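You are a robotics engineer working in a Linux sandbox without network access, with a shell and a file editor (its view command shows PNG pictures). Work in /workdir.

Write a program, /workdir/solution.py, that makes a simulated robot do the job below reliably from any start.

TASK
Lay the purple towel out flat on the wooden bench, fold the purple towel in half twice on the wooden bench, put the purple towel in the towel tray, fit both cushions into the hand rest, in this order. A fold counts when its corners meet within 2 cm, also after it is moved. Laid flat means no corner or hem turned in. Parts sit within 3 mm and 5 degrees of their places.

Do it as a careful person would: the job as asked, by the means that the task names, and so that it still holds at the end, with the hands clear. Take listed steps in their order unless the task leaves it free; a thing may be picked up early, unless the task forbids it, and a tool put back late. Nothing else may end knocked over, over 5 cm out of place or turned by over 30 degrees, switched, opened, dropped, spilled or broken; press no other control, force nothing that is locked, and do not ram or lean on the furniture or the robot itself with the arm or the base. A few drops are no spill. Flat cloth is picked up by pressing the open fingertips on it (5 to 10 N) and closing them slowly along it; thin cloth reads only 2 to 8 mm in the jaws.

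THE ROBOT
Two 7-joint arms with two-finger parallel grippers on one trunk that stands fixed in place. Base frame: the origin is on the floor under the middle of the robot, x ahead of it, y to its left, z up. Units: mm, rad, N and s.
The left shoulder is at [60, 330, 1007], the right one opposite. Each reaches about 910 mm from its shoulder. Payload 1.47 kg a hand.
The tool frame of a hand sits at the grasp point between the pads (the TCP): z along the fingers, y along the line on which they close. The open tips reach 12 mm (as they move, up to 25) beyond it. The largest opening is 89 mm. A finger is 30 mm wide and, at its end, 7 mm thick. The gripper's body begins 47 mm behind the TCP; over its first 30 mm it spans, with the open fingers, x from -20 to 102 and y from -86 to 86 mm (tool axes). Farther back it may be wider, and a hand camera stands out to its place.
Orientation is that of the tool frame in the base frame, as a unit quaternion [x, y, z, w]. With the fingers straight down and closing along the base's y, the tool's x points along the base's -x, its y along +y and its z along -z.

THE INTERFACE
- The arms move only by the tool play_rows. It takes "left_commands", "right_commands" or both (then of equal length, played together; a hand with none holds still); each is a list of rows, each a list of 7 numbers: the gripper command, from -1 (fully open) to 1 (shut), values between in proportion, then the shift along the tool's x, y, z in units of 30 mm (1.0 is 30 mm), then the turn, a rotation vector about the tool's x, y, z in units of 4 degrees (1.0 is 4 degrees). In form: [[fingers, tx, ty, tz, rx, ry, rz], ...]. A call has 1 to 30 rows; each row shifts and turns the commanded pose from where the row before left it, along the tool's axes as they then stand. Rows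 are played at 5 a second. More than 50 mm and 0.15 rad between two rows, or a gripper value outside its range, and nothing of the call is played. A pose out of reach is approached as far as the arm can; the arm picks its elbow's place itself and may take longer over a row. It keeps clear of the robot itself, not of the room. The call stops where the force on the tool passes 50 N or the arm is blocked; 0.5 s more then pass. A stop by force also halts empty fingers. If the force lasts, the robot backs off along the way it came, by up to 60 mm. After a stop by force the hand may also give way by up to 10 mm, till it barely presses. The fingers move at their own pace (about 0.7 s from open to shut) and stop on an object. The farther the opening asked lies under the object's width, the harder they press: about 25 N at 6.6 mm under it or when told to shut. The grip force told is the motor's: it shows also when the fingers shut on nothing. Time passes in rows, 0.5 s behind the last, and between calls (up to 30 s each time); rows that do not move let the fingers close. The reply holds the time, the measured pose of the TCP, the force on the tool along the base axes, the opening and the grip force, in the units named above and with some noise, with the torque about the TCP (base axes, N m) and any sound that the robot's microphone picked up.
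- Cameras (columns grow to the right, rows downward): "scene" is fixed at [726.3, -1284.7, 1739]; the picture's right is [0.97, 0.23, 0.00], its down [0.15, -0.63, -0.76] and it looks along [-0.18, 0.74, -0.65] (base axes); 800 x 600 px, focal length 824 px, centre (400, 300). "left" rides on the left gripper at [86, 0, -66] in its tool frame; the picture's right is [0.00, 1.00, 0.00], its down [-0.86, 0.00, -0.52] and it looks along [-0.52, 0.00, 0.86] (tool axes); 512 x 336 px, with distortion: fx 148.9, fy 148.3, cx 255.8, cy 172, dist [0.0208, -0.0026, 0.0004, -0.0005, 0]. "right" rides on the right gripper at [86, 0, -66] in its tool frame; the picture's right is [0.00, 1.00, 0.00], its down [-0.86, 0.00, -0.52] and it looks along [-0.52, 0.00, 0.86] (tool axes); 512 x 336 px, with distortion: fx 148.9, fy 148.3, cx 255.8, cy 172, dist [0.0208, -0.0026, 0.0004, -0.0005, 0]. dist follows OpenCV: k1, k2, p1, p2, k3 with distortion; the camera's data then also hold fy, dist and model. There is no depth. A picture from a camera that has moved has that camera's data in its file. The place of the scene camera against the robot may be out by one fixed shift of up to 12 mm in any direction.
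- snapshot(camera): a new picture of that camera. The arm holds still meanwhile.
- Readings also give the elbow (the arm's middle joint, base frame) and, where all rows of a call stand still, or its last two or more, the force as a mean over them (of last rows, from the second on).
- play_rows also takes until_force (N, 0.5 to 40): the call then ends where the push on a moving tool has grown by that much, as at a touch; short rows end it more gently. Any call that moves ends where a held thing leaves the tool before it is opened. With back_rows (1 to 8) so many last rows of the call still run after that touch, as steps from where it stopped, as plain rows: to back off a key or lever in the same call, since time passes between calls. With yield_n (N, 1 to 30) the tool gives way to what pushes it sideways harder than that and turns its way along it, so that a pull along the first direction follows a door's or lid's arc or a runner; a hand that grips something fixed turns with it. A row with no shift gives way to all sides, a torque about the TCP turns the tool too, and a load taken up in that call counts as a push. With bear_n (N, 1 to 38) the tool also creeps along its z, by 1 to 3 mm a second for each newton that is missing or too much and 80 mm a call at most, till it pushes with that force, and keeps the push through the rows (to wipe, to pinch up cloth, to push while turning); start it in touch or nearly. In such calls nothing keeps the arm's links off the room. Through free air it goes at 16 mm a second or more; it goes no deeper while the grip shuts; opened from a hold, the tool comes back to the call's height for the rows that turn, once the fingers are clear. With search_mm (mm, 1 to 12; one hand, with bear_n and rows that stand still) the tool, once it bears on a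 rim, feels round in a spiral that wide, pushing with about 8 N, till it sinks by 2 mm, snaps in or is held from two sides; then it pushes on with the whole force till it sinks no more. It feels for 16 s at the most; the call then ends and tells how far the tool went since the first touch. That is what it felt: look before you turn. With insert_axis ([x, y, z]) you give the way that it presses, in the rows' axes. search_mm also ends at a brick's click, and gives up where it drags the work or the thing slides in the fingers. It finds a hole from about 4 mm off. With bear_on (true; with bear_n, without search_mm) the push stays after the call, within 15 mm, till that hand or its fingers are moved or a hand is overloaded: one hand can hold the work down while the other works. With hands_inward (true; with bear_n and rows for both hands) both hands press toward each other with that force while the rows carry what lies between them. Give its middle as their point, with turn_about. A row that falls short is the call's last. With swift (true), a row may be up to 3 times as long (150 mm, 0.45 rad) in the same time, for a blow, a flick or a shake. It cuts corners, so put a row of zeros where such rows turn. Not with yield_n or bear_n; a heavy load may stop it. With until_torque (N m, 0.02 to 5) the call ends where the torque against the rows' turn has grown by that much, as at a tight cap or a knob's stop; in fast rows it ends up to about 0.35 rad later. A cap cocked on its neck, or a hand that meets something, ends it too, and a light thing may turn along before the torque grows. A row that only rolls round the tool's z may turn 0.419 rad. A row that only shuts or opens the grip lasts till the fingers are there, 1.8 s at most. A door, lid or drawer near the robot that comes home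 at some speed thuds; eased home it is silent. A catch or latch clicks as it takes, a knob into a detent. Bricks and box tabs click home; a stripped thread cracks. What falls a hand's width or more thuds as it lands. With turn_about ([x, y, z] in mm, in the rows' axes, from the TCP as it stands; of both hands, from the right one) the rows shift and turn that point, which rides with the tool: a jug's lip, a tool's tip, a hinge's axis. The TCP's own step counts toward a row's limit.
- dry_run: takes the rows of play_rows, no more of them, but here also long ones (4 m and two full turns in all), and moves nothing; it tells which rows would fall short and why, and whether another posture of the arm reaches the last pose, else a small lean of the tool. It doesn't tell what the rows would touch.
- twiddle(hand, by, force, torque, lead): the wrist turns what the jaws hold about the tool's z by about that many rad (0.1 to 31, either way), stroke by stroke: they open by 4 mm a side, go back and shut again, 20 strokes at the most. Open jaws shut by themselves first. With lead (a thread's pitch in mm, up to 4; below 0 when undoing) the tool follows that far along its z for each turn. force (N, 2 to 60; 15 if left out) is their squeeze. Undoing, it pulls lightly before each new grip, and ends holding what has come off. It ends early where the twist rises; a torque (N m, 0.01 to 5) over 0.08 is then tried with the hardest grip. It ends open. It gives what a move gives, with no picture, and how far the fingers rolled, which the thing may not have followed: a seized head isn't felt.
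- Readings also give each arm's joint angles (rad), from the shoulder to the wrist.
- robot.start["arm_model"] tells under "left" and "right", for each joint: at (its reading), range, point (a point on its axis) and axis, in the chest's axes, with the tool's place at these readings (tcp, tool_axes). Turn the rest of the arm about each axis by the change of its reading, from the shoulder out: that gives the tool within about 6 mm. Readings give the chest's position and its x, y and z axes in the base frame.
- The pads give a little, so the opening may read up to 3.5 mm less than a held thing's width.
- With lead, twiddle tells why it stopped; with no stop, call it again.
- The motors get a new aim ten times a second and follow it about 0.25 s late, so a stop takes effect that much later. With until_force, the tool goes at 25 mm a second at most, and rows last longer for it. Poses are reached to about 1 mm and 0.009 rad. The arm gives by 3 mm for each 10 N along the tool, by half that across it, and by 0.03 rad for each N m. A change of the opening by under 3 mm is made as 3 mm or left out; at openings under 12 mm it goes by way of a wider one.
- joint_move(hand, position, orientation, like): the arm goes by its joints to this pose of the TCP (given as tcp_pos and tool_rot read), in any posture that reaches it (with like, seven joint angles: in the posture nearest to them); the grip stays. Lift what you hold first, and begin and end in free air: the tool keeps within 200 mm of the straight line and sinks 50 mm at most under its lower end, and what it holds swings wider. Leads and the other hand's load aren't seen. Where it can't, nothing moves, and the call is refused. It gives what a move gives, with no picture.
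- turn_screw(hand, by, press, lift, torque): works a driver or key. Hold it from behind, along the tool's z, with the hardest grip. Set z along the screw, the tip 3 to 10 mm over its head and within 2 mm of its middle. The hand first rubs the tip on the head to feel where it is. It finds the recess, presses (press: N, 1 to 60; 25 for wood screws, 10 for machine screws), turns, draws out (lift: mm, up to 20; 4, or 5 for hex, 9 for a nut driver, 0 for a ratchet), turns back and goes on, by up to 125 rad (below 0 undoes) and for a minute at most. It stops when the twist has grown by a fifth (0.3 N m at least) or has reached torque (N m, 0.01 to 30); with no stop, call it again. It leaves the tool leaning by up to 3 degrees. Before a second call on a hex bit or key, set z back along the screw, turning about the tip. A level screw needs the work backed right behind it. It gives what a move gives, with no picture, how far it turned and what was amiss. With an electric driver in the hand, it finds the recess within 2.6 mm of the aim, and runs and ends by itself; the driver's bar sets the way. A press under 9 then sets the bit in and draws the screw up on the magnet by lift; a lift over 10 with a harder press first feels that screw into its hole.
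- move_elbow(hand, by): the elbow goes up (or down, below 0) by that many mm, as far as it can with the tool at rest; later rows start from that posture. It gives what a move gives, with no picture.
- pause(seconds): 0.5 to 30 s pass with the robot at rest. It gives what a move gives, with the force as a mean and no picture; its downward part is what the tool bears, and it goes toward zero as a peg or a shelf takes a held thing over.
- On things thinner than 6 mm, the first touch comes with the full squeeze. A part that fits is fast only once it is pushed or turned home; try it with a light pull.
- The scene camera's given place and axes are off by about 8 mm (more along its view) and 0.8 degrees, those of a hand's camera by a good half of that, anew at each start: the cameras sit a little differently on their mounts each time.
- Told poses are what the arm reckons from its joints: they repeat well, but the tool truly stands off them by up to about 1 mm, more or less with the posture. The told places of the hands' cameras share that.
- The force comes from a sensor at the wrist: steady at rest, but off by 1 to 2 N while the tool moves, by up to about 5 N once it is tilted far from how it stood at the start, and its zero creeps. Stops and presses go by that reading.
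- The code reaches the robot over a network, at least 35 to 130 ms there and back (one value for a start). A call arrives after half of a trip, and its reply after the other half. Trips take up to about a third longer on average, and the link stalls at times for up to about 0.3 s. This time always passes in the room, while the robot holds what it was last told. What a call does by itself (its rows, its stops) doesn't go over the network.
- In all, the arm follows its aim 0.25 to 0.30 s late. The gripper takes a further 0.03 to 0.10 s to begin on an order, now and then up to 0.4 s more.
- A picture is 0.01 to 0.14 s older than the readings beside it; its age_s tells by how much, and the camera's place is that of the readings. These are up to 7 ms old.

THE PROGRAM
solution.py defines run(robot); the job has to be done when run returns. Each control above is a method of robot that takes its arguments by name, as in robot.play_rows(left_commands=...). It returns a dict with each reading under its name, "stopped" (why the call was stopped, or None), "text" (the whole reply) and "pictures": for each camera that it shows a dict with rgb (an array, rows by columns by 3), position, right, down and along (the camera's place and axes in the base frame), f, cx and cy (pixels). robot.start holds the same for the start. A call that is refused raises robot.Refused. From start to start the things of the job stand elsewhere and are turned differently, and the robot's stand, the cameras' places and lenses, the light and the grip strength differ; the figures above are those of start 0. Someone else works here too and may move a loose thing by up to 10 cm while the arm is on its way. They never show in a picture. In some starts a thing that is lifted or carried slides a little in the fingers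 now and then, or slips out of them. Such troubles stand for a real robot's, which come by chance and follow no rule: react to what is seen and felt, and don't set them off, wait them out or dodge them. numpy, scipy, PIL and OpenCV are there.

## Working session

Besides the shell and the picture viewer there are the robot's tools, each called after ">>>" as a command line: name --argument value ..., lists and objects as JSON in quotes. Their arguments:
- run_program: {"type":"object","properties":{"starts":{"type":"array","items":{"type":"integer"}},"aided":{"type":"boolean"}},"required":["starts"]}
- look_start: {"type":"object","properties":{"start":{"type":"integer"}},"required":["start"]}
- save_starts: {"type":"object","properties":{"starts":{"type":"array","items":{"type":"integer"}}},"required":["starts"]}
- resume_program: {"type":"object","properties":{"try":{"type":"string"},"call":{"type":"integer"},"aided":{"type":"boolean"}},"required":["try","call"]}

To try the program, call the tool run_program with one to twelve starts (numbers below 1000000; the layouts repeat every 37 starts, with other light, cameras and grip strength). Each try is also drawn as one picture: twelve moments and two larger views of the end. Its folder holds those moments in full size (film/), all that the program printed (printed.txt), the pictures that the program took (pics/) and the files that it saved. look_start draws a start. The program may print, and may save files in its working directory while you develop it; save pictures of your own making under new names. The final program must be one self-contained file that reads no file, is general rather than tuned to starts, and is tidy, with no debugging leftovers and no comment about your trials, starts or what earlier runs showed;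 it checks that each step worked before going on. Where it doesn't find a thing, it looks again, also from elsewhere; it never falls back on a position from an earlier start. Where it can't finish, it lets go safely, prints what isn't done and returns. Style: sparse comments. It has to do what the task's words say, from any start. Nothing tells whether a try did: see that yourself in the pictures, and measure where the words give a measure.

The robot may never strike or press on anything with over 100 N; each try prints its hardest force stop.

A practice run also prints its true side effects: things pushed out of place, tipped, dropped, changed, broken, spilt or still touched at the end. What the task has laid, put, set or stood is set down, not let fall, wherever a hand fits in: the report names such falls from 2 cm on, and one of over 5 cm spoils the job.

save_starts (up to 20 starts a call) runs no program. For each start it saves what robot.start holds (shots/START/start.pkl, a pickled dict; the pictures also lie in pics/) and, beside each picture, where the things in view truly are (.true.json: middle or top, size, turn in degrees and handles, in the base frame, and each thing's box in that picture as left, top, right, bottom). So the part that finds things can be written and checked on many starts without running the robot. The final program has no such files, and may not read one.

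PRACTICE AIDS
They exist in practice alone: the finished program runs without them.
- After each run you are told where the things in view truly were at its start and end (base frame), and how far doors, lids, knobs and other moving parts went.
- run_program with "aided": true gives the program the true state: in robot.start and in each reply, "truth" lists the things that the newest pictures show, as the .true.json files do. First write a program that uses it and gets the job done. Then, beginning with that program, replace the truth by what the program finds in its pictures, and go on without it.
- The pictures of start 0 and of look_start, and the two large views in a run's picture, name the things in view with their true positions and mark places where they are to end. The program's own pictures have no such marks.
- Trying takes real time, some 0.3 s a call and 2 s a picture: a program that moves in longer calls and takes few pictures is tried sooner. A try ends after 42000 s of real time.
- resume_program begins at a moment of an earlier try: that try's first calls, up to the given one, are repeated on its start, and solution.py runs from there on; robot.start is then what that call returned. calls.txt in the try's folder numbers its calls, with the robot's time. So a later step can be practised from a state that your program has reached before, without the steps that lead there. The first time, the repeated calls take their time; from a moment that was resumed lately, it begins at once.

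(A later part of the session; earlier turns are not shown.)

View /workdir/runs/016_start9/film.png

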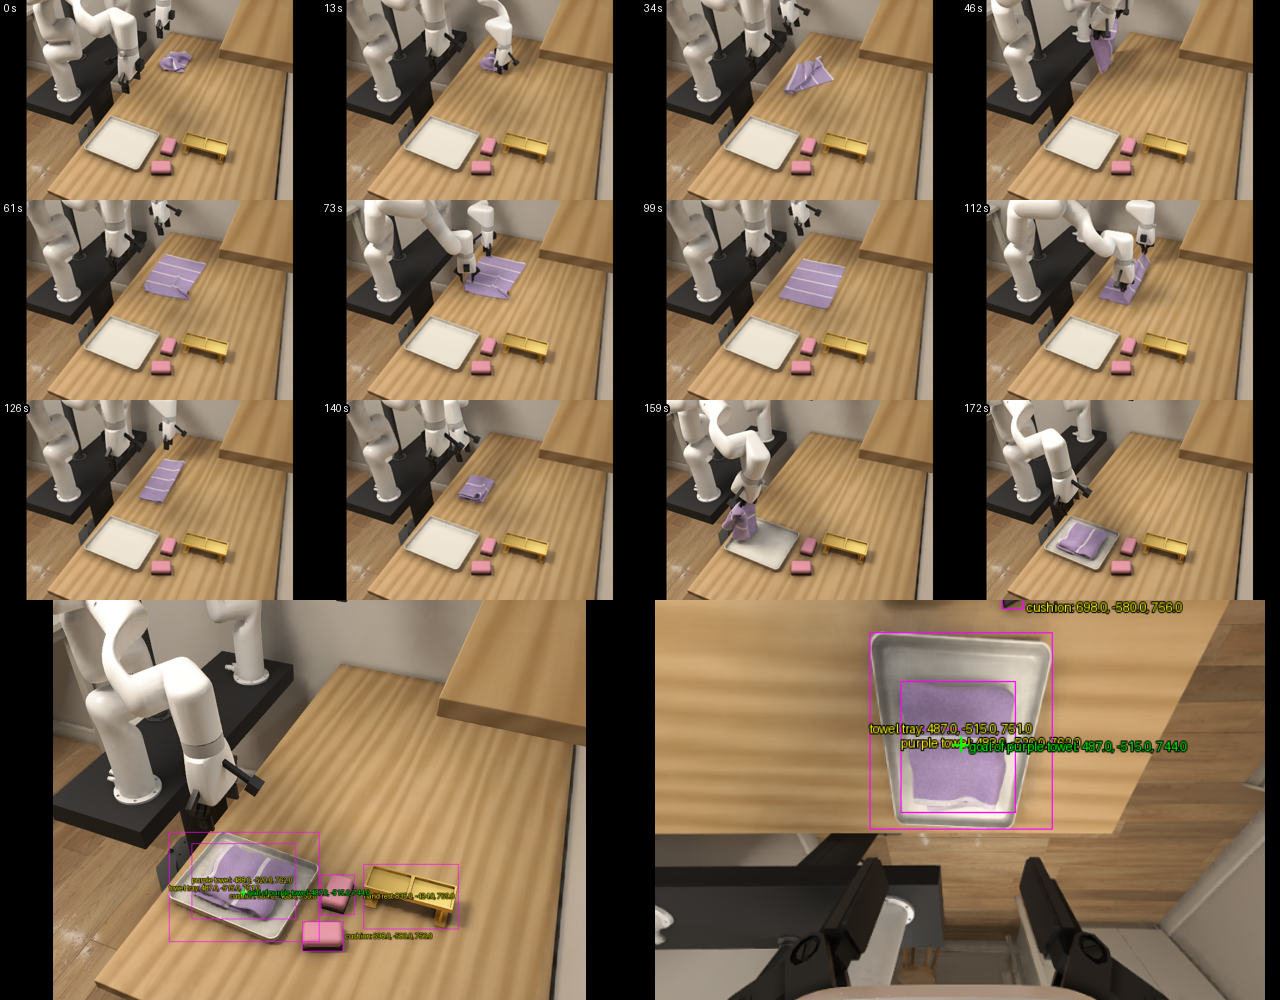

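```bash
cd /workdir && ls && wc -l src/* dev/* && cat src/a_vision.py src/b_plan.py
```

```text
__pycache__
dev
pics
runs
shots
solution.py
src
start0
view
  155 src/a_vision.py
   77 src/b_plan.py
  120 src/c_towel.py
  165 src/d_arms.py
   60 src/f_cell.py
  202 src/g_cloth.py
  100 src/h_fold.py
   12 dev/build.py
   34 dev/d.py
   22 dev/decide.py
    8 dev/e1.py
   28 dev/e2.py
   59 dev/e3.py
   30 dev/e4.py
   17 dev/e5.py
   15 dev/e6.py
   15 dev/fing.pkl
   30 dev/fing.py
   80 dev/fing2.py
   74 dev/hooks.py
  112 dev/lib0.py
   15 dev/mont.py
   24 dev/sm.py
   10 dev/views.py
 1464 total
"""Flatten a towel, fold it twice, put it in its tray, then seat two cushions in a hand rest."""
from itertools import product

import cv2
import numpy as np
from scipy import ndimage
from scipy.optimize import least_squares
from scipy.spatial.transform import Rotation

HANDS = ("left", "right")
SHOULDER = {"left": np.array([60.0, 330, 1007]), "right": np.array([60.0, -330, 1007])}
OPEN = 89.0
LENS = np.array([86.4, 0.0, -67.0])
LENS_AXES = np.array([[0, 1, 0], [-0.8558, 0, -0.5173], [-0.5173, 0, 0.8558]]).T
# Outline of one open finger in the tool frame: two ends, outward side, number of probes.
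FINGER_EDGES = [
    ((15.07, -46.5, 11.5), (15.07, -50.0, 11.5), (0, 0, 1), 3),
    ((11.0, -44.53, 11.63), (-11.0, -44.53, 11.63), (0, 1, 0), 8),
    ((-14.21, -44.48, 8.0), (-14.21, -44.48, -20.0), (0, 1, 0), 8),
    ((16.03, -51.33, 10.0), (16.03, -51.33, -1.0), (0, -1, 0), 6),
    ((8.27, -58.14, -6.0), (8.27, -58.14, -17.0), (0, -1, 0), 6),
    ((8.53, -63.31, -32.98), (8.62, -71.05, -40.89), (0, -1, 1), 8),
]


def unit(v):
    v = np.asarray(v, float)
    return v / np.maximum(np.linalg.norm(v, axis=-1, keepdims=True), 1e-9)


def norm(v):
    return np.linalg.norm(v, axis=-1)


def ray(degrees):
    a = np.radians(degrees)
    return np.stack([np.cos(a), np.sin(a)], -1)


def bearing(v):
    v = np.asarray(v, float)
    return np.degrees(np.arctan2(v[..., 1], v[..., 0]))


def wrap(degrees, period=360):
    return (degrees + period / 2) % period - period / 2


def across(v):
    v = np.asarray(v, float)
    return np.stack([-v[..., 1], v[..., 0]], -1)


def raised(xy, z):
    xy = np.asarray(xy, float)[..., :2]
    return np.concatenate([xy, np.broadcast_to(z, xy.shape[:-1])[..., None]], -1)


def disc(radius):
    return cv2.getStructuringElement(cv2.MORPH_ELLIPSE, (2 * radius + 1,) * 2)


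def sample(image, uv):
    at = [uv[..., 1], uv[..., 0]]
    if image.ndim == 2:
        return ndimage.map_coordinates(image, at, order=1, mode="nearest")
    return np.stack([sample(image[..., k], uv) for k in range(image.shape[2])], -1)


class View:
    """A picture with its camera; mount is the hand camera's offset (mm, centiradians)."""

    def __init__(self, picture, mount=None):
        self.rgb = picture["rgb"].astype(np.float32)
        self.focal = np.array([picture["f"], picture.get("fy", picture["f"])])
        self.centre = np.array([picture["cx"], picture["cy"]])
        self.dist = np.array(picture.get("dist", np.zeros(5)), float)
        self.axes = np.array([picture[k] for k in ("right", "down", "along")], float).T
        self.place = np.array(picture["position"], float)
        if mount is not None:
            self.place = self.place + self.axes @ mount[:3]
            self.axes = self.axes @ Rotation.from_rotvec(mount[3:] / 100).as_matrix()

    def project(self, points):
        q = (points - self.place) @ self.axes
        depth = np.maximum(q[..., 2], 1e-3)
        u, v = np.clip(q[..., 0] / depth, -2.5, 2.5), np.clip(q[..., 1] / depth, -2.5, 2.5)
        k1, k2, p1, p2, k3 = self.dist
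        r = u * u + v * v
        gain = 1 + r * (k1 + r * (k2 + r * k3))
        bent = [u * gain + 2 * p1 * u * v + p2 * (r + 2 * u * u), v * gain + p1 * (r + 2 * v * v) + 2 * p2 * u * v]
        return np.stack(bent, -1) * self.focal + self.centre

    def to_plane(self, uv, z):
        q = ((np.asarray(uv, float) - self.centre) / self.focal).reshape(-1, 1, 2)
        q = cv2.undistortPoints(q, np.eye(3), self.dist).reshape(np.shape(uv))
        d = raised(q, 1.0) @ self.axes.T
        return (self.place + d * ((z - self.place[2]) / np.minimum(d[..., 2:], -1e-3)))[..., :2]

    def inside(self, uv, margin=1):
        h, w = self.rgb.shape[:2]
        return (uv >= margin).all(-1) & (uv[..., 0] < w - 1 - margin) & (uv[..., 1] < h - 1 - margin)


def finger_probes():
    rows = []
    for a, b, out, count in FINGER_EDGES:
        for mirror in ((1, 1, 1), (1, -1, 1)):
            for p in np.linspace(a, b, count):
                rows.append(np.array([p, unit(np.subtract(b, a)), out]) * mirror)
    return np.moveaxis(np.array(rows), 1, 0)


def edge_normals(view, points, along, out):
    uv = view.project(points)
    n = unit(across(view.project(points + 0.1 * along) - uv))
    return uv, n * np.sign((n * (view.project(points + 0.1 * out) - uv)).sum(-1))[..., None]


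def strongest_rise(image, uv, n, span):
    """Place and size of the steepest rise of image along each normal."""
    steps = np.arange(-span - 1, span + 1.01, 0.25)
    profile = sample(image, uv[:, None] + steps[:, None] * n[:, None])
    rise = profile[:, 8:] - profile[:, :-8]
    best = rise.argmax(1)
    j, i = np.clip(best, 2, rise.shape[1] - 3), np.arange(len(uv))
    a, b, c = rise[i, j - 2], rise[i, j], rise[i, j + 2]
    shift = steps[j + 4] + 0.5 * np.clip(0.5 * (a - c) / np.minimum(a - 2 * b + c, -1e-6), -1, 1)
    return uv + shift[:, None] * n, np.where(best == j, b, 0)


def calibrate(picture):
    """Mount offset of a hand camera from the outline of its open fingers, and how well it fits."""
    own = dict(picture, position=LENS, right=LENS_AXES[:, 0], down=LENS_AXES[:, 1], along=LENS_AXES[:, 2])
    points, along, out = finger_probes()
    view = View(own)
    light = np.clip((cv2.GaussianBlur(view.rgb.max(2), (0, 0), 1.0) - 55) / 40, 0, 1)
    grey = cv2.GaussianBlur(view.rgb.mean(2), (0, 0), 0.7)
    _, n = edge_normals(view, points, along, out)
    side = np.arange(-10, 10.1, 1.25)
    shifts = np.stack(np.meshgrid(side, side, np.arange(-18, 18.1, 2)), -1).reshape(-1, 3)
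    uv = view.project(points - (shifts @ LENS_AXES.T)[:, None])
    score = (sample(light, uv + 2.5 * n) - sample(light, uv - 2.5 * n)).mean(1)
    mount = np.r_[shifts[score.argmax()], 0, 0, 0]
    for span in (4, 3, 2):
        uv, n = edge_normals(View(own, mount), points, along, out)
        found, rise = strongest_rise(grey, uv, n, span)
        good = (rise > 15) & view.inside(uv, 3)

        def misfit(m):
            off = ((View(own, m).project(points) - found) * n).sum(1)
            return np.r_[off[good] / 0.25, m[:3] / 5, m[3:] / 0.5]

        mount = least_squares(misfit, mount, loss="soft_l1").x
    return mount, (np.abs(misfit(mount)[:-6]) < 2).sum() / len(points)


class Plan:
    """A view flattened onto a level plane. Rows run along x, columns along y."""

    def __init__(self, view, low, high, z, cell=1.0):
        self.low, self.cell, self.z = np.array(low, float), cell, z
        axes = [np.arange(a, b, cell) for a, b in zip(low, high)]
        self.xy = np.stack(np.meshgrid(*axes, indexing="ij"), -1)
        uv = view.project(raised(self.xy, z)).astype(np.float32)
        self.seen = view.inside(uv)
        self.rgb = cv2.remap(cv2.GaussianBlur(view.rgb, (0, 0), 0.6), uv, None, cv2.INTER_LINEAR)
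        log = np.log(self.rgb + 8)
        self.light = log[..., 1]
        tint = log[..., [2, 0]] - log[..., 1:2] - wood_tint(view)
        self.blue, self.red = tint[..., 0], tint[..., 1]
        lit = self.seen & (self.rgb.max(2) > 45)
        self.wood = lit & (np.abs(self.blue) < 0.11) & (np.abs(self.red) < 0.08)
        self.purple = lit & (self.blue > 0.42) & (self.red < 0.06) & (self.red > -0.16)
        self.pink = lit & (self.blue > 0.22) & (self.red > 0.09)
        self.grey = lit & (np.abs(self.blue - 0.29) < 0.12) & (self.red < -0.09)
        self.gold = lit & (self.blue < -0.11)

    def at(self, layer, xy):
        return sample(layer.astype(np.float32), ((np.asarray(xy) - self.low) / self.cell)[..., ::-1])

    def outline(self, mask):
        """Anticlockwise outline of the largest blob, a point a millimetre."""
        found, _ = cv2.findContours(mask.astype(np.uint8), cv2.RETR_EXTERNAL, cv2.CHAIN_APPROX_NONE)
        line = max(found, key=cv2.contourArea)[:, 0, ::-1] * self.cell + self.low
        line = ndimage.gaussian_filter1d(line, 1.2, axis=0, mode="wrap")
        if cv2.contourArea(line.astype(np.float32), True) < 0:
            line = line[::-1]
        line = np.vstack([line, line[:1]])
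        arc = np.r_[0, np.cumsum(norm(np.diff(line, axis=0)))]
        return np.stack([np.interp(np.arange(0, arc[-1], 1.0), arc, c) for c in line.T], -1)


def wood_tint(view):
    log = np.log(cv2.blur(view.rgb, (3, 3))[::3, ::3].reshape(-1, 3) + 8)
    tint = log[:, [2, 0]] - log[:, 1:2]
    mode = np.array([-0.34, 0.2])
    for radius in (0.18, 0.1, 0.06, 0.05):
        near = tint[(norm(tint - mode) < radius) & (log[:, 1] > 4)]
        if len(near) > 50:
            mode = np.median(near, 0)
    return mode


def blobs(mask, least):
    """Masks of the connected parts with at least so many cells, largest first."""
    count, labels, stats, _ = cv2.connectedComponentsWithStats(mask.astype(np.uint8))
    order = sorted(range(1, count), key=lambda k: -stats[k, cv2.CC_STAT_AREA])
    return [labels == k for k in order if stats[k, cv2.CC_STAT_AREA] >= least]


def opened(mask, radius):
    return cv2.morphologyEx(mask.astype(np.uint8), cv2.MORPH_OPEN, disc(radius)) > 0


def closed(mask, radius):
    return cv2.morphologyEx(mask.astype(np.uint8), cv2.MORPH_CLOSE, disc(radius)) > 0


def grown(mask, radius):
    return cv2.dilate(mask.astype(np.uint8), disc(radius)) > 0


def fit_line(points):
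    """Middle, direction (first to last point) and scatter of points along a line."""
    middle = points.mean(0)
    _, spread, axes = np.linalg.svd(points - middle, full_matrices=False)
    return middle, axes[0] * np.sign(axes[0] @ (points[-1] - points[0]) + 1e-9), spread[1] / len(points) ** 0.5


def crossing(p, d, q, e):
    return p + d * ((q - p) @ across(e)) / (d @ across(e))
```

```bash
cd /workdir && cat src/c_towel.py src/d_arms.py
```

```text
class Tip:
    """A point of the towel's outline that sticks out; grade tells how much it looks like a flat corner."""

    def __init__(self, line, index):
        self.index = index
        self.point = line[index]
        arms = [line[(index + sign * np.arange(6, 40)) % len(line)] for sign in (-1, 1)]
        fits = [fit_line(arm) for arm in arms]
        self.hems = np.array([fit[1] for fit in fits])
        self.angle = np.degrees(np.arccos(np.clip(self.hems[0] @ self.hems[1], -1, 1)))
        self.out = across(unit(self.hems[0] - self.hems[1]))
        blunt = 20.0
        if 25 < self.angle < 150:
            apex = crossing(*fits[0][:2], *fits[1][:2])
            blunt = norm(line - apex).min()
            if blunt < 6:
                self.point = apex
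        self.runs = [straight_run(line, index, sign) for sign in (-1, 1)]
        flaw = ((self.angle - 90) / 13) ** 2 + (max(blunt - 2.5, 0) / 2.5) ** 2
        flaw += sum((max(fit[2] - 0.35, 0) / 0.6) ** 2 for fit in fits)
        self.grade = np.exp(-flaw / 2) * (0.4 + 0.6 * min(min(self.runs) / 90, 1))
        self.long, self.sure = 0, 0.0

    def read_stripes(self, spots, slopes):
        """The long hem is the one that crosses the stripes."""
        near = slopes[norm(spots - self.point) < 135]
        votes = ((near @ self.hems.T) ** 2).sum(0)
        self.long = int(votes.argmax())
        self.sure = abs(votes[0] - votes[1]) / (votes.sum() + 4) * min(self.grade / 0.4, 1)

    def points_at(self, other, within):
        off = wrap(bearing(other.point - self.point) - bearing(self.hems[self.long]))
        return np.exp(-(off / within) ** 2)

    def hem_end(self, line):
        """A place to take the long hem, short of where it leaves the outline."""
        sign = 2 * self.long - 1
        end = Tip(line, (self.index + sign * (self.runs[self.long] - 35)) % len(line))
        end.out = unit(end.out + 0.3 * self.hems[self.long])
        return end


def straight_run(line, index, sign):
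    """How far the outline goes on from a point without a kink."""
    ahead = line[(index + sign * np.arange(4, min(len(line), 470))) % len(line)]
    heading = np.unwrap(bearing(ahead[14:] - ahead[:-14]), period=360)
    kinks = np.flatnonzero((np.abs(heading[14:] - heading[:-14]) > 19) | (np.abs(heading[14:] - heading[0]) > 40))
    return 4 + (kinks[0] + 21 if len(kinks) else len(ahead))


class Towel:
    """The towel as one picture shows it from above."""

    def __init__(self, plan, mask, pale):
        self.plan, self.mask, self.pale = plan, mask, pale
        self.line = plan.outline(mask)
        self.middle = plan.xy[mask].mean(0)
        self.area = mask.sum() * plan.cell ** 2
        turn = wrap(bearing(np.roll(self.line, -13, 0) - self.line) - bearing(self.line - np.roll(self.line, 13, 0)))
        peaks = np.flatnonzero((turn == ndimage.maximum_filter1d(turn, 31, mode="wrap")) & (turn > 30))
        self.tips = [Tip(self.line, k) for k in peaks]
        slopes = np.stack(np.gradient(ndimage.gaussian_filter(pale.astype(float), 2)), -1)[mask]
        for tip in self.tips:
            tip.read_stripes(plan.xy[mask], slopes)

    def quad(self):
        """Near left, near right, far right and far left corner, and how far the outline strays from that figure."""
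        line = self.line
        ends = [np.argmax(line @ ray(way)) for way in (135, -135, -45, 45)]
        sides = [line[(a + np.arange((b - a) % len(line))) % len(line)] for a, b in zip(ends, np.roll(ends, -1))]
        if min(len(side) for side in sides) < 70:
            return line[ends], np.inf
        corners = np.array([crossing(*fit_line(sides[k - 1][-90:-8])[:2], *fit_line(sides[k][8:90])[:2]) for k in range(4)])
        bows = [np.abs((side - a) @ across(unit(b - a))).max() for side, a, b in zip(sides, corners, np.roll(corners, -1, 0))]
        return corners, max(0.6 * max(bows), max(norm(line - corner).min() for corner in corners))

    def shaped(self, width, depth, within, flaw):
        """The corners, if the outline is a rectangle of that size (across and along the robot's view)."""
        corners, stray = self.quad()
        sides = norm(corners - np.roll(corners, -1, 0))
        note("sides", sides, round(stray, 1), round(self.area / width / depth, 2))  # dev
        fits = (np.abs(sides - [width, depth, width, depth]) < np.tile(within, 2)).all()
        return corners if fits and stray < flaw and self.area > 0.92 * width * depth else None


def cloth_masks(plan):
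    """Where the plan shows the towel, and where its stripes."""
    core = opened(plan.purple, 2)
    level = np.median(plan.light[core]) if core.any() else 0
    pale = plan.seen & (plan.blue > 0.15) & (plan.red < -0.05) & (plan.blue < 0.42) & (plan.light > level - 0.15)
    dyed = plan.seen & (plan.blue > 0.25) & (plan.red < 0.09) & (plan.light > level - 1.1)
    mask = closed(opened((pale & grown(core, 26)) | (dyed & grown(core, 6)), 1), 2)
    return mask, opened(pale & mask & (plan.red < -0.1), 2)


def towel_in(view, z, low=(150, -800), high=(1000, 750)):
    rough = Plan(view, low, high, z, 4.0)
    parts = blobs(closed(opened(rough.purple, 1), 5), 300)
    if not parts:
        return None
    spots = rough.xy[parts[0]]
    plan = Plan(view, spots.min(0) - 50, spots.max(0) + 50, z)
    mask, pale = cloth_masks(plan)
    mask = ndimage.binary_fill_holes(blobs(mask, 1)[0])
    return Towel(plan, mask, pale & mask)


def corner_in(view, z, guess, outs):
    """The towel's corner near a guess, from the reach of its two hems; the guess if they are not plain to see."""
    plan = Plan(view, guess - 60, guess + 60, z)
    offsets = (plan.xy[cloth_masks(plan)[0]] - guess) @ np.transpose(outs)
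    reach = []
    for out, along in (offsets.T, offsets.T[::-1]):
        band = out[(along > -34) & (along < -14) & (out < 30)]
        if len(band) < 300:
            return guess
        reach.append(np.sort(band)[-60] + 2.5)
    return guess + np.linalg.solve(outs, reach) if np.abs(reach).max() < 22 else guess


def pose(point, turn, lean=(0, 0)):
    """TCP, bearing of the camera side, and the fingers' lean from straight down (degrees toward x and y)."""
    return np.r_[point, turn, lean].astype(float)


def frame(at):
    lean = Rotation.from_rotvec([at[5], -at[4], 0], degrees=True)
    return (lean * Rotation.from_euler("xz", [180, at[3]], degrees=True)).as_matrix()


def shifted(at, by):
    return at + np.r_[by, np.zeros(6 - len(by))]


def tip_length(opening):
    return float(np.interp(opening, [0, 20, 40, 60, 89], [24.4, 25, 24, 20.9, 12.1]))


def heading(hand, point):
    return bearing(np.asarray(point)[:2] - SHOULDER[hand][:2])


def wrist_turn(hand, point, turn, period=180, near=None):
    """The equivalent turn that is nearest to the middle of the wrist's range."""
    near = heading(hand, point) if near is None else near
    return near + wrap(turn - near, period)


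def wrist_turns(grips):
    """Half turns to add to each hand's (point, turn) stations, to spare the wrists and keep the cameras apart."""
    def strain(extra):
        ways = [[(np.asarray(p), t + e) for p, t in way] for way, e in zip(grips.values(), extra)]
        worst = [max(abs(t - heading(hand, p)) for p, t in way) for hand, way in zip(grips, ways)]
        cost = sum(w + 10 * max(w - 125, 0) for w in worst)
        for (p, t), (q, u) in zip(*ways) if len(ways) == 2 else ():
            cost += 3 * max(150 - norm(p + 90 * ray(t) - q - 90 * ray(u)), 0)
        return cost
    return dict(zip(grips, min(product(range(-540, 541, 180), repeat=len(grips)), key=strain)))


def wrist(hand, at):
    """The wrist's place, seen from the shoulder."""
    return at[:3] - 247 * frame(at)[:, 2] - SHOULDER[hand]


def slack(hand, at):
    """How much of the arm's length is left at this pose."""
    axis, reach = frame(at)[:, 2], wrist(hand, at)
    along = reach @ axis
    return 630 - np.hypot(along, norm(reach - along * axis) - 76)


class Arms:
    def __init__(self, robot):
        self.robot = robot
        self.state = robot.start
        self.model = robot.start["arm_model"]
        self.jaws = {hand: OPEN for hand in HANDS}

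    def read(self, hand, name):
        return np.array(self.state[f"{hand}_{name}"], float)

    def at(self, hand):
        point = self.read(hand, "tcp_pos")
        axes = Rotation.from_quat(self.read(hand, "tool_rot")).as_matrix()
        lean = unit(axes[:2, 2]) * np.degrees(np.arccos(np.clip(-axes[2, 2], -1, 1)))
        upright = Rotation.from_rotvec([-lean[1], lean[0], 0], degrees=True).as_matrix() @ axes
        roll = np.degrees(self.read(hand, "joint angles")[6]) * (1 if hand == "left" else -1)
        return pose(point, wrist_turn(hand, point, bearing(upright[:, 0]), 360, heading(hand, point) + roll), lean)

    def swivel(self, hand):
        """Degrees by which the elbow has swung out of the arm's upright plane."""
        axis = unit(wrist(hand, self.at(hand)))
        side = unit(np.cross(axis, [0, 0, 1]))
        elbow = self.read(hand, "elbow") - SHOULDER[hand]
        return abs(bearing([elbow @ np.cross(side, axis), elbow @ side]))

    def posture(self, hand, at):
        """Joint angles for a pose with the elbow on top."""
        model = {key: np.array(value) for key, value in self.model[hand].items()}

        def misfit(angles):
            point, axes = model["tcp"], model["tool_axes"].T
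            turns = Rotation.from_rotvec(model["axis"] * (angles - model["at"])[:, None]).as_matrix()
            for turn, pivot in zip(turns[::-1], model["point"][::-1]):
                point, axes = turn @ (point - pivot) + pivot, turn @ axes
            return np.r_[point + (0, 0, SHOULDER[hand][2]) - at[:3], 300 * (axes - frame(at)).ravel(), 50 * angles[2]]

        side, way = 1 if hand == "left" else -1, heading(hand, at)
        return least_squares(misfit, np.radians([-side * way, 15, 0, 100, 0, 70, side * (at[3] - way)])).x

    def raise_elbow(self, hand):
        """Brings the arm back into its upright plane; for free air only."""
        if self.swivel(hand) > 12 or abs(self.read(hand, "joint angles")[2]) > 0.35:
            note("raise", hand, round(self.swivel(hand)))  # dev
            try:
                self.state = self.robot.joint_move(
                    hand=hand, position=self.read(hand, "tcp_pos").tolist(),
                    orientation=self.read(hand, "tool_rot").tolist(), like=self.posture(hand, self.at(hand)).tolist())
            except self.robot.Refused:
                self.state = self.robot.move_elbow(hand=hand, by=250)
                note("refused", hand)  # dev

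    def play(self, rows, **options):
        self.state = self.robot.play_rows(**{f"{hand}_commands": rows[hand] for hand in rows}, **options)
        return not self.state["stopped"]

    def row(self, hand, start=None, end=None):
        step = np.zeros(6)
        if start is not None:
            axes = frame(start)
            step[:3] = axes.T @ (end[:3] - start[:3]) / 30
            step[3:] = Rotation.from_matrix(axes.T @ frame(end)).as_rotvec(degrees=True) / 4
        return [float(np.clip(1 - 2 * self.jaws[hand] / OPEN, -1, 1))] + step.tolist()

    def move(self, ways, step=45, **options):
        """Takes the hands together through their poses; False if something stopped them."""
        ways = {hand: np.vstack([self.at(hand), way]) for hand, way in ways.items()}
        legs = np.abs(np.diff(list(ways.values()), axis=1))
        cost = np.maximum(norm(legs[..., :3]) / step, (legs[..., 3] + norm(legs[..., 4:])) / 7.5).max(0)
        clock = np.r_[0, np.cumsum(np.maximum(np.ceil(cost), 1))]
        ticks = np.arange(clock[-1] + 1)
        ways = {hand: np.stack([np.interp(ticks, clock, c) for c in way.T], -1) for hand, way in ways.items()}
        first = 0
        while first < len(ticks) - 1:
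            low = [hand for hand in ways if self.swivel(hand) > 30]
            for hand in low:
                note("swivel", hand, self.swivel(hand), self.at(hand))  # dev
                self.state = self.robot.move_elbow(hand=hand, by=250)
            count = 5 if any(self.swivel(hand) > 30 for hand in low) else 30
            parts = {hand: way[first:first + count + 1] for hand, way in ways.items()}
            if not self.play({h: [self.row(h, a, b) for a, b in zip(p, p[1:])] for h, p in parts.items()}, **options):
                return False
            first += count
        return True

    def shift(self, hands, by, step=45, **options):
        return self.move({hand: shifted(self.at(hand), by) for hand in hands}, step, **options)

    def grip(self, hands, *openings, **options):
        rows = {hand: [] for hand in hands}
        for opening in openings:
            for hand in hands:
                self.jaws[hand] = opening
                rows[hand].append(self.row(hand))
        return self.play(rows, **options)

    def sweep(self, still, start, end, **options):
        """Opens or shuts the jaws step by step, while the finger on the given side stays where it is."""
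        stages = np.linspace(max(start, 4), max(end, 4), 5)
        rows = {}
        for hand, side in still.items():
            at = self.at(hand)
            axis = frame(at)[:, 1]
            step = shifted(at, axis * np.sign(axis[:2] @ side) * (stages[0] - stages[1]) / 2)
            rows[hand] = []
            for k, opening in enumerate([start, *stages[1:-1], end]):
                self.jaws[hand] = opening
                rows[hand].append(self.row(hand, at, step) if k < 4 else self.row(hand))
        return self.play(rows, **options)

    def width(self, hand):
        return float(self.read(hand, "gripper_width"))
```

```bash
cd /workdir && cat src/f_cell.py src/g_cloth.py
```

```text
class Unfinished(Exception):
    pass


class Cell(Arms):
    """The arms with their cameras, over the bench."""

    def __init__(self, robot):
        super().__init__(robot)
        self.mount = {hand: calibrate(robot.start["pictures"][hand])[0] for hand in HANDS}
        self.top = 740.0
        self.place = np.array([540.0, 50.0])

    def picture(self, hand):
        return View(self.robot.snapshot(camera=hand)["pictures"][hand], self.mount[hand])

    def over(self, xy, height, turn, lean=(0, 0)):
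        """Pose with the shut fingertips at this height over the bench."""
        at = pose(raised(xy, self.top + height), turn, lean)
        return shifted(at, -frame(at)[:, 2] * tip_length(0))

    def viewpoint(self, hand, xy, height):
        """Pose from which the camera takes in the bench round a spot, with the arm neither folded nor stretched."""
        for tilt in range(12, -13, -3):
            at = pose(np.zeros(3), 0, (tilt, 0))
            at[:3] = raised(xy + (height * np.tan(np.radians(12 - tilt)), 0), self.top + height) - frame(at) @ LENS
            if norm(wrist(hand, at)[:2]) > 400:
                break
        while slack(hand, at) < 10:
            at = shifted(at, np.outer([-10, 0, 1.5], ray(heading(hand, at))).ravel())
        return at

    def parked(self, hand):
        return pose([450, 220, self.top + 400] if hand == "left" else [450, -400, self.top + 360], 0)

    def travel(self, goals, clear=130):
        """Goes to the goals by a way above all that stands on the bench; a hand with no goal parks."""
        goals = {hand: goals.get(hand, self.parked(hand)) for hand in HANDS}
        rise, across_to = {}, {}
        for hand, goal in goals.items():
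            rise[hand], across_to[hand] = self.at(hand), goal.copy()
            for at in (rise[hand], across_to[hand]):
                at[2] = max(at[2], self.top + clear)
        if max(rise[hand][2] - self.at(hand)[2] for hand in HANDS) > 10:
            self.move(rise)
        for hand in HANDS:
            self.raise_elbow(hand)
        if not self.move(across_to):
            return False
        for hand in HANDS:
            self.raise_elbow(hand)
        down = {hand: goal for hand, goal in goals.items() if goal[2] < across_to[hand][2]}
        return not down or self.move(down)

    def look(self, hand, xy, height):
        self.jaws = {hand: OPEN for hand in HANDS}
        self.travel({hand: self.viewpoint(hand, np.asarray(xy, float), height)})
        return self.picture(hand)


LONG, SHORT = 400.0, 280.0
SIDE = {"left": 1, "right": -1}


class Bite:
    """A pinch at the cloth's edge: the inner finger stands depth inside it, the outer one just off it."""

    def __init__(self, edge, inward, depth=38.0, lean=0.0):
        self.still, self.lean = inward, inward * lean
        self.opening = depth + 11
        self.start = edge + inward * (depth - self.opening / 2)
        self.spot = edge + inward * (depth - 2)
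        self.turn = bearing(inward) + 90

    @classmethod
    def at_tip(cls, tip, astride):
        """A narrow tip is better taken from both sides."""
        bite = cls(tip.point, -tip.out)
        if astride:
            bite.start = bite.spot = tip.point - 15 * tip.out
            bite.still, bite.turn = np.zeros(2), bite.turn - 90
        return bite


class Cloth:
    """Finds the towel and lays it out flat."""

    def __init__(self, cell):
        self.cell = cell
        self.middle = np.array([460.0, 200.0])
        self.held_at = []
        self.tried = []
        self.heaped = True

    def look(self, layers=1):
        cell, height = self.cell, 380 if layers == 1 else 300
        for _ in range(4):
            aim = np.clip(self.middle, (420, -550), (600, 200))
            towel = towel_in(cell.look(HANDS[int(aim[1] < -130)], aim, height), cell.top + 5 * layers)
            if towel is None:
                self.middle, height = np.array([500.0, -400 if aim[1] > -130 else 100]), 400
                continue
            self.middle = (towel.line.min(0) + towel.line.max(0)) / 2
            if (np.abs(np.clip(self.middle, (420, -550), (600, 200)) - aim) < (60, 170)).all():
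                note_towel(towel)  # dev
                return towel
        raise Unfinished("the towel is not in sight")

    def pinch(self, bites, force=7, thickness=12):
        """Presses the open fingertips on the cloth and sweeps its edge up; True if every hand holds some."""
        cell = self.cell
        for hand, bite in bites.items():
            cell.jaws[hand] = opening = bite.opening
        if not cell.travel({hand: cell.over(b.start, thickness, b.turn, b.lean) for hand, b in bites.items()}):
            return False
        cell.grip(bites, *[opening] * 5, bear_n=force)
        note("press")  # dev
        cell.sweep({hand: bite.still for hand, bite in bites.items()}, opening, P.get("shut", 0), bear_n=force)
        note("shut")  # dev
        return all(cell.width(hand) > 2 for hand in bites)

    def holds(self, hands):
        return all(self.cell.width(hand) > 1.2 for hand in hands)

    def let_go(self, sides, opening=50):
        """Opens away from the side on which the cloth lies, and lifts."""
        self.cell.sweep(sides, 0, opening)
        self.cell.shift(sides, [0, 0, 70], 25)
        note("released")  # dev

    def bite(self, tip):
        again = sum(norm(tip.point - p) < 20 for p in self.tried)
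        return Bite.at_tip(tip, (tip.grade < 0.3 and tip.angle < 100) != (again % 2 == 1))

    def reaches(self, hand, tip):
        return slack(hand, self.cell.over(tip.point - 15 * tip.out, 60, 0)) > 15

    def lane(self, hand):
        """The right and the left end of the stretch along which one hand trails the towel."""
        x, y = self.cell.place
        return np.array([[x - 55, y - 185], [x - 60, min(y + 200, 250 if hand == "left" else 110)]])

    def drag(self, towel, tip):
        """Pulls the towel out by one tip; where there is no room for that, it is first carried back."""
        cell, bite = self.cell, self.bite(tip)
        hand = "left" if self.reaches("left", tip) and tip.point[1] > cell.place[1] - 200 else "right"
        lane = self.lane(hand)
        leftward = (lane[:, 1].mean() - towel.middle[1]) / 100 + tip.out[1] > 0
        origin, goal = lane if leftward else lane[::-1]
        room = min((goal - p) @ unit(goal - origin) for p in (towel.middle, bite.spot))
        direct = room > 150 and tip.out @ unit(goal - origin) > -0.5
        pull = unit(goal - (towel.middle if direct else origin))
        swing = wrap(bearing(pull) - bearing(tip.out))
        bite.turn += wrist_turns({hand: [(bite.spot, bite.turn), (goal, bite.turn + swing)]})[hand]
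        note("drag", hand, bite.spot, goal, round(bite.turn), round(swing), bite.still.any(), direct)  # dev
        self.held_at = []
        if not self.pinch({hand: bite}):
            return self.let_go({hand: bite.still})
        if direct:
            way = [(bite.spot + 0.15 * (goal - bite.spot), 60, 0.3), (goal - 40 * pull, 60, 1)]
        else:
            above = np.array([cell.place[0] - 80, towel.middle[1]])
            way = [(above, 410, 0.5), (origin - (30, 0), 410, 1), (origin, 300, 1), (goal - 40 * pull, 50, 1)]
        cell.move({hand: [cell.over(p, z, bite.turn + swing * part) for p, z, part in way + [(goal, 10, 1)]]}, 35)
        note("dragged")  # dev
        self.heaped = False
        self.held_at = [cell.at(hand)[:2] + pull * 20] if self.holds([hand]) else []
        self.middle = goal - 170 * pull
        self.let_go({hand: -pull * norm(bite.still)})

    def trail(self, hand):
        """Lays the hanging towel down across the bench from the one hand that still holds it."""
        cell, other = self.cell, HANDS[hand == "left"]
        origin, goal = self.lane(hand)[::-SIDE[hand]]
        cell.jaws[other] = OPEN
        cell.move({other: cell.parked(other)})
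        turn = cell.at(hand)[3]
        cell.move({hand: [cell.over(origin, 330, turn), cell.over(goal, 10, turn)]}, 35)
        self.held_at, self.middle = [goal], (origin + goal) / 2
        self.let_go({hand: origin - goal})

    def spread(self, towel, tips):
        """Lifts an edge by its ends, pulls it taut and lays the towel down away from the robot."""
        cell = self.cell
        edge = tips[0].point - tips[1].point
        flips = (towel.middle - tips[0].point) @ across(edge) < 0
        bites, swings, stations = {}, {}, {}
        for (hand, side), tip in zip(SIDE.items(), tips):
            swings[hand] = wrap(side * (135 if flips else 45) - bearing(tip.out)) + side * 90 * flips
            bite = bites[hand] = self.bite(tip)
            stations[hand] = [(bite.spot, bite.turn), (cell.place + (0, side * 140), bite.turn + swings[hand])]
        for hand, extra in wrist_turns(stations).items():
            bites[hand].turn += extra
        note("spread", [(b.spot, round(b.turn), round(swings[h]), b.still.any()) for h, b in bites.items()], flips)  # dev
        self.held_at = []
        if not self.pinch(bites):
            return self.let_go({hand: bite.still for hand, bite in bites.items()})

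        def through(span, *stations, **options):
            cell.move({hand: [cell.over((x, cell.place[1] + side * span / 2), height, bites[hand].turn + swings[hand] * part,
                                        (-max(height - 35, 0) / 11, 0)) for x, height, part in stations]
                       for hand, side in SIDE.items()}, **options)
            return self.holds(HANDS)

        span = min(norm(bites["left"].spot - bites["right"].spot) + 5, LONG - 80)
        start, end = cell.place[0] - SHORT / 2 - 30, cell.place[0] + SHORT / 2 - 30
        held = through(span, (start, SHORT + 10, 0.8), step=40)
        note("lifted")  # dev
        held = held and through(LONG - 35, (start, SHORT + 10, 0.8), step=5, until_force=3)
        note("taut")  # dev
        span = norm(cell.at("left")[:2] - cell.at("right")[:2]) - 6
        if held:
            through(span, (start + 10, SHORT - 30, 0.9), (end - 40, 35, 1), (end, P.get("low", 8), 1), step=25)
        note("laid")  # dev
        self.middle = cell.place
        holding = [hand for hand in HANDS if self.holds([hand])]
        if len(holding) == 1 and cell.at(holding[0])[2] > cell.top + 90:
            return self.trail(holding[0])
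        inward = {hand: ray(-135 * side) for hand, side in SIDE.items()}
        self.held_at = [cell.at(hand)[:2] - 25 * inward[hand] for hand in holding]
        self.let_go({hand: inward[hand] * norm(bites[hand].still) for hand in HANDS})

    def just_held(self, tip):
        return max([1 - norm(tip.point - p) / 150 for p in self.held_at if norm(tip.point - p) < 55], default=0)

    def trust(self, tip, least=0):
        again = sum(norm(tip.point - p) < 20 for p in self.tried)
        return max(tip.grade, 0.6 * self.just_held(tip), least) * 0.75 ** again

    def best_edge(self, towel):
        """The two places, far apart on one long hem, that are most likely its corners; the left hand's first."""
        ends = [t.hem_end(towel.line) for t in towel.tips if t.sure > 0.4 and 230 < t.runs[t.long] < 370]
        best, choice = 0.16, None
        for a, b in product(towel.tips + ends, repeat=2):
            edge = a.point - b.point
            if edge[1] < 120 or not 190 < norm(edge) < LONG + 15 or not all(map(self.reaches, HANDS, (a, b))):
                continue
            score = min(norm(edge) / 330, 1) * (0.7 if self.just_held(a) and self.just_held(b) else 1)
            for tip, other in ((a, b), (b, a)):
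                score *= self.trust(tip, 0.55 * other.sure * other.points_at(tip, 12))
                score *= 1 - tip.sure * (1 - tip.points_at(other, 35))
            if score > best:
                best, choice = score, (a, b)
        return choice

    def best_tip(self, towel):
        def merit(tip):
            if self.heaped and towel.area < 0.33 * LONG * SHORT:
                sticks_out = (tip.point - towel.middle) @ ray(-15) / 100
                return (0.3 * tip.grade + sticks_out) * 0.7 ** sum(norm(tip.point - p) < 20 for p in self.tried)
            return self.trust(tip) * (1 - 0.5 * self.just_held(tip)) + norm(tip.point - towel.middle) / 1000
        return max([tip for tip in towel.tips if any(self.reaches(hand, tip) for hand in HANDS)], key=merit)

    def open_up(self, towel):
        tips = self.best_edge(towel) or [self.best_tip(towel)]
        if len(tips) == 2:
            self.spread(towel, tips)
        else:
            self.drag(towel, tips[0])
        self.tried = self.tried[-3:] + [tip.point for tip in tips]
```

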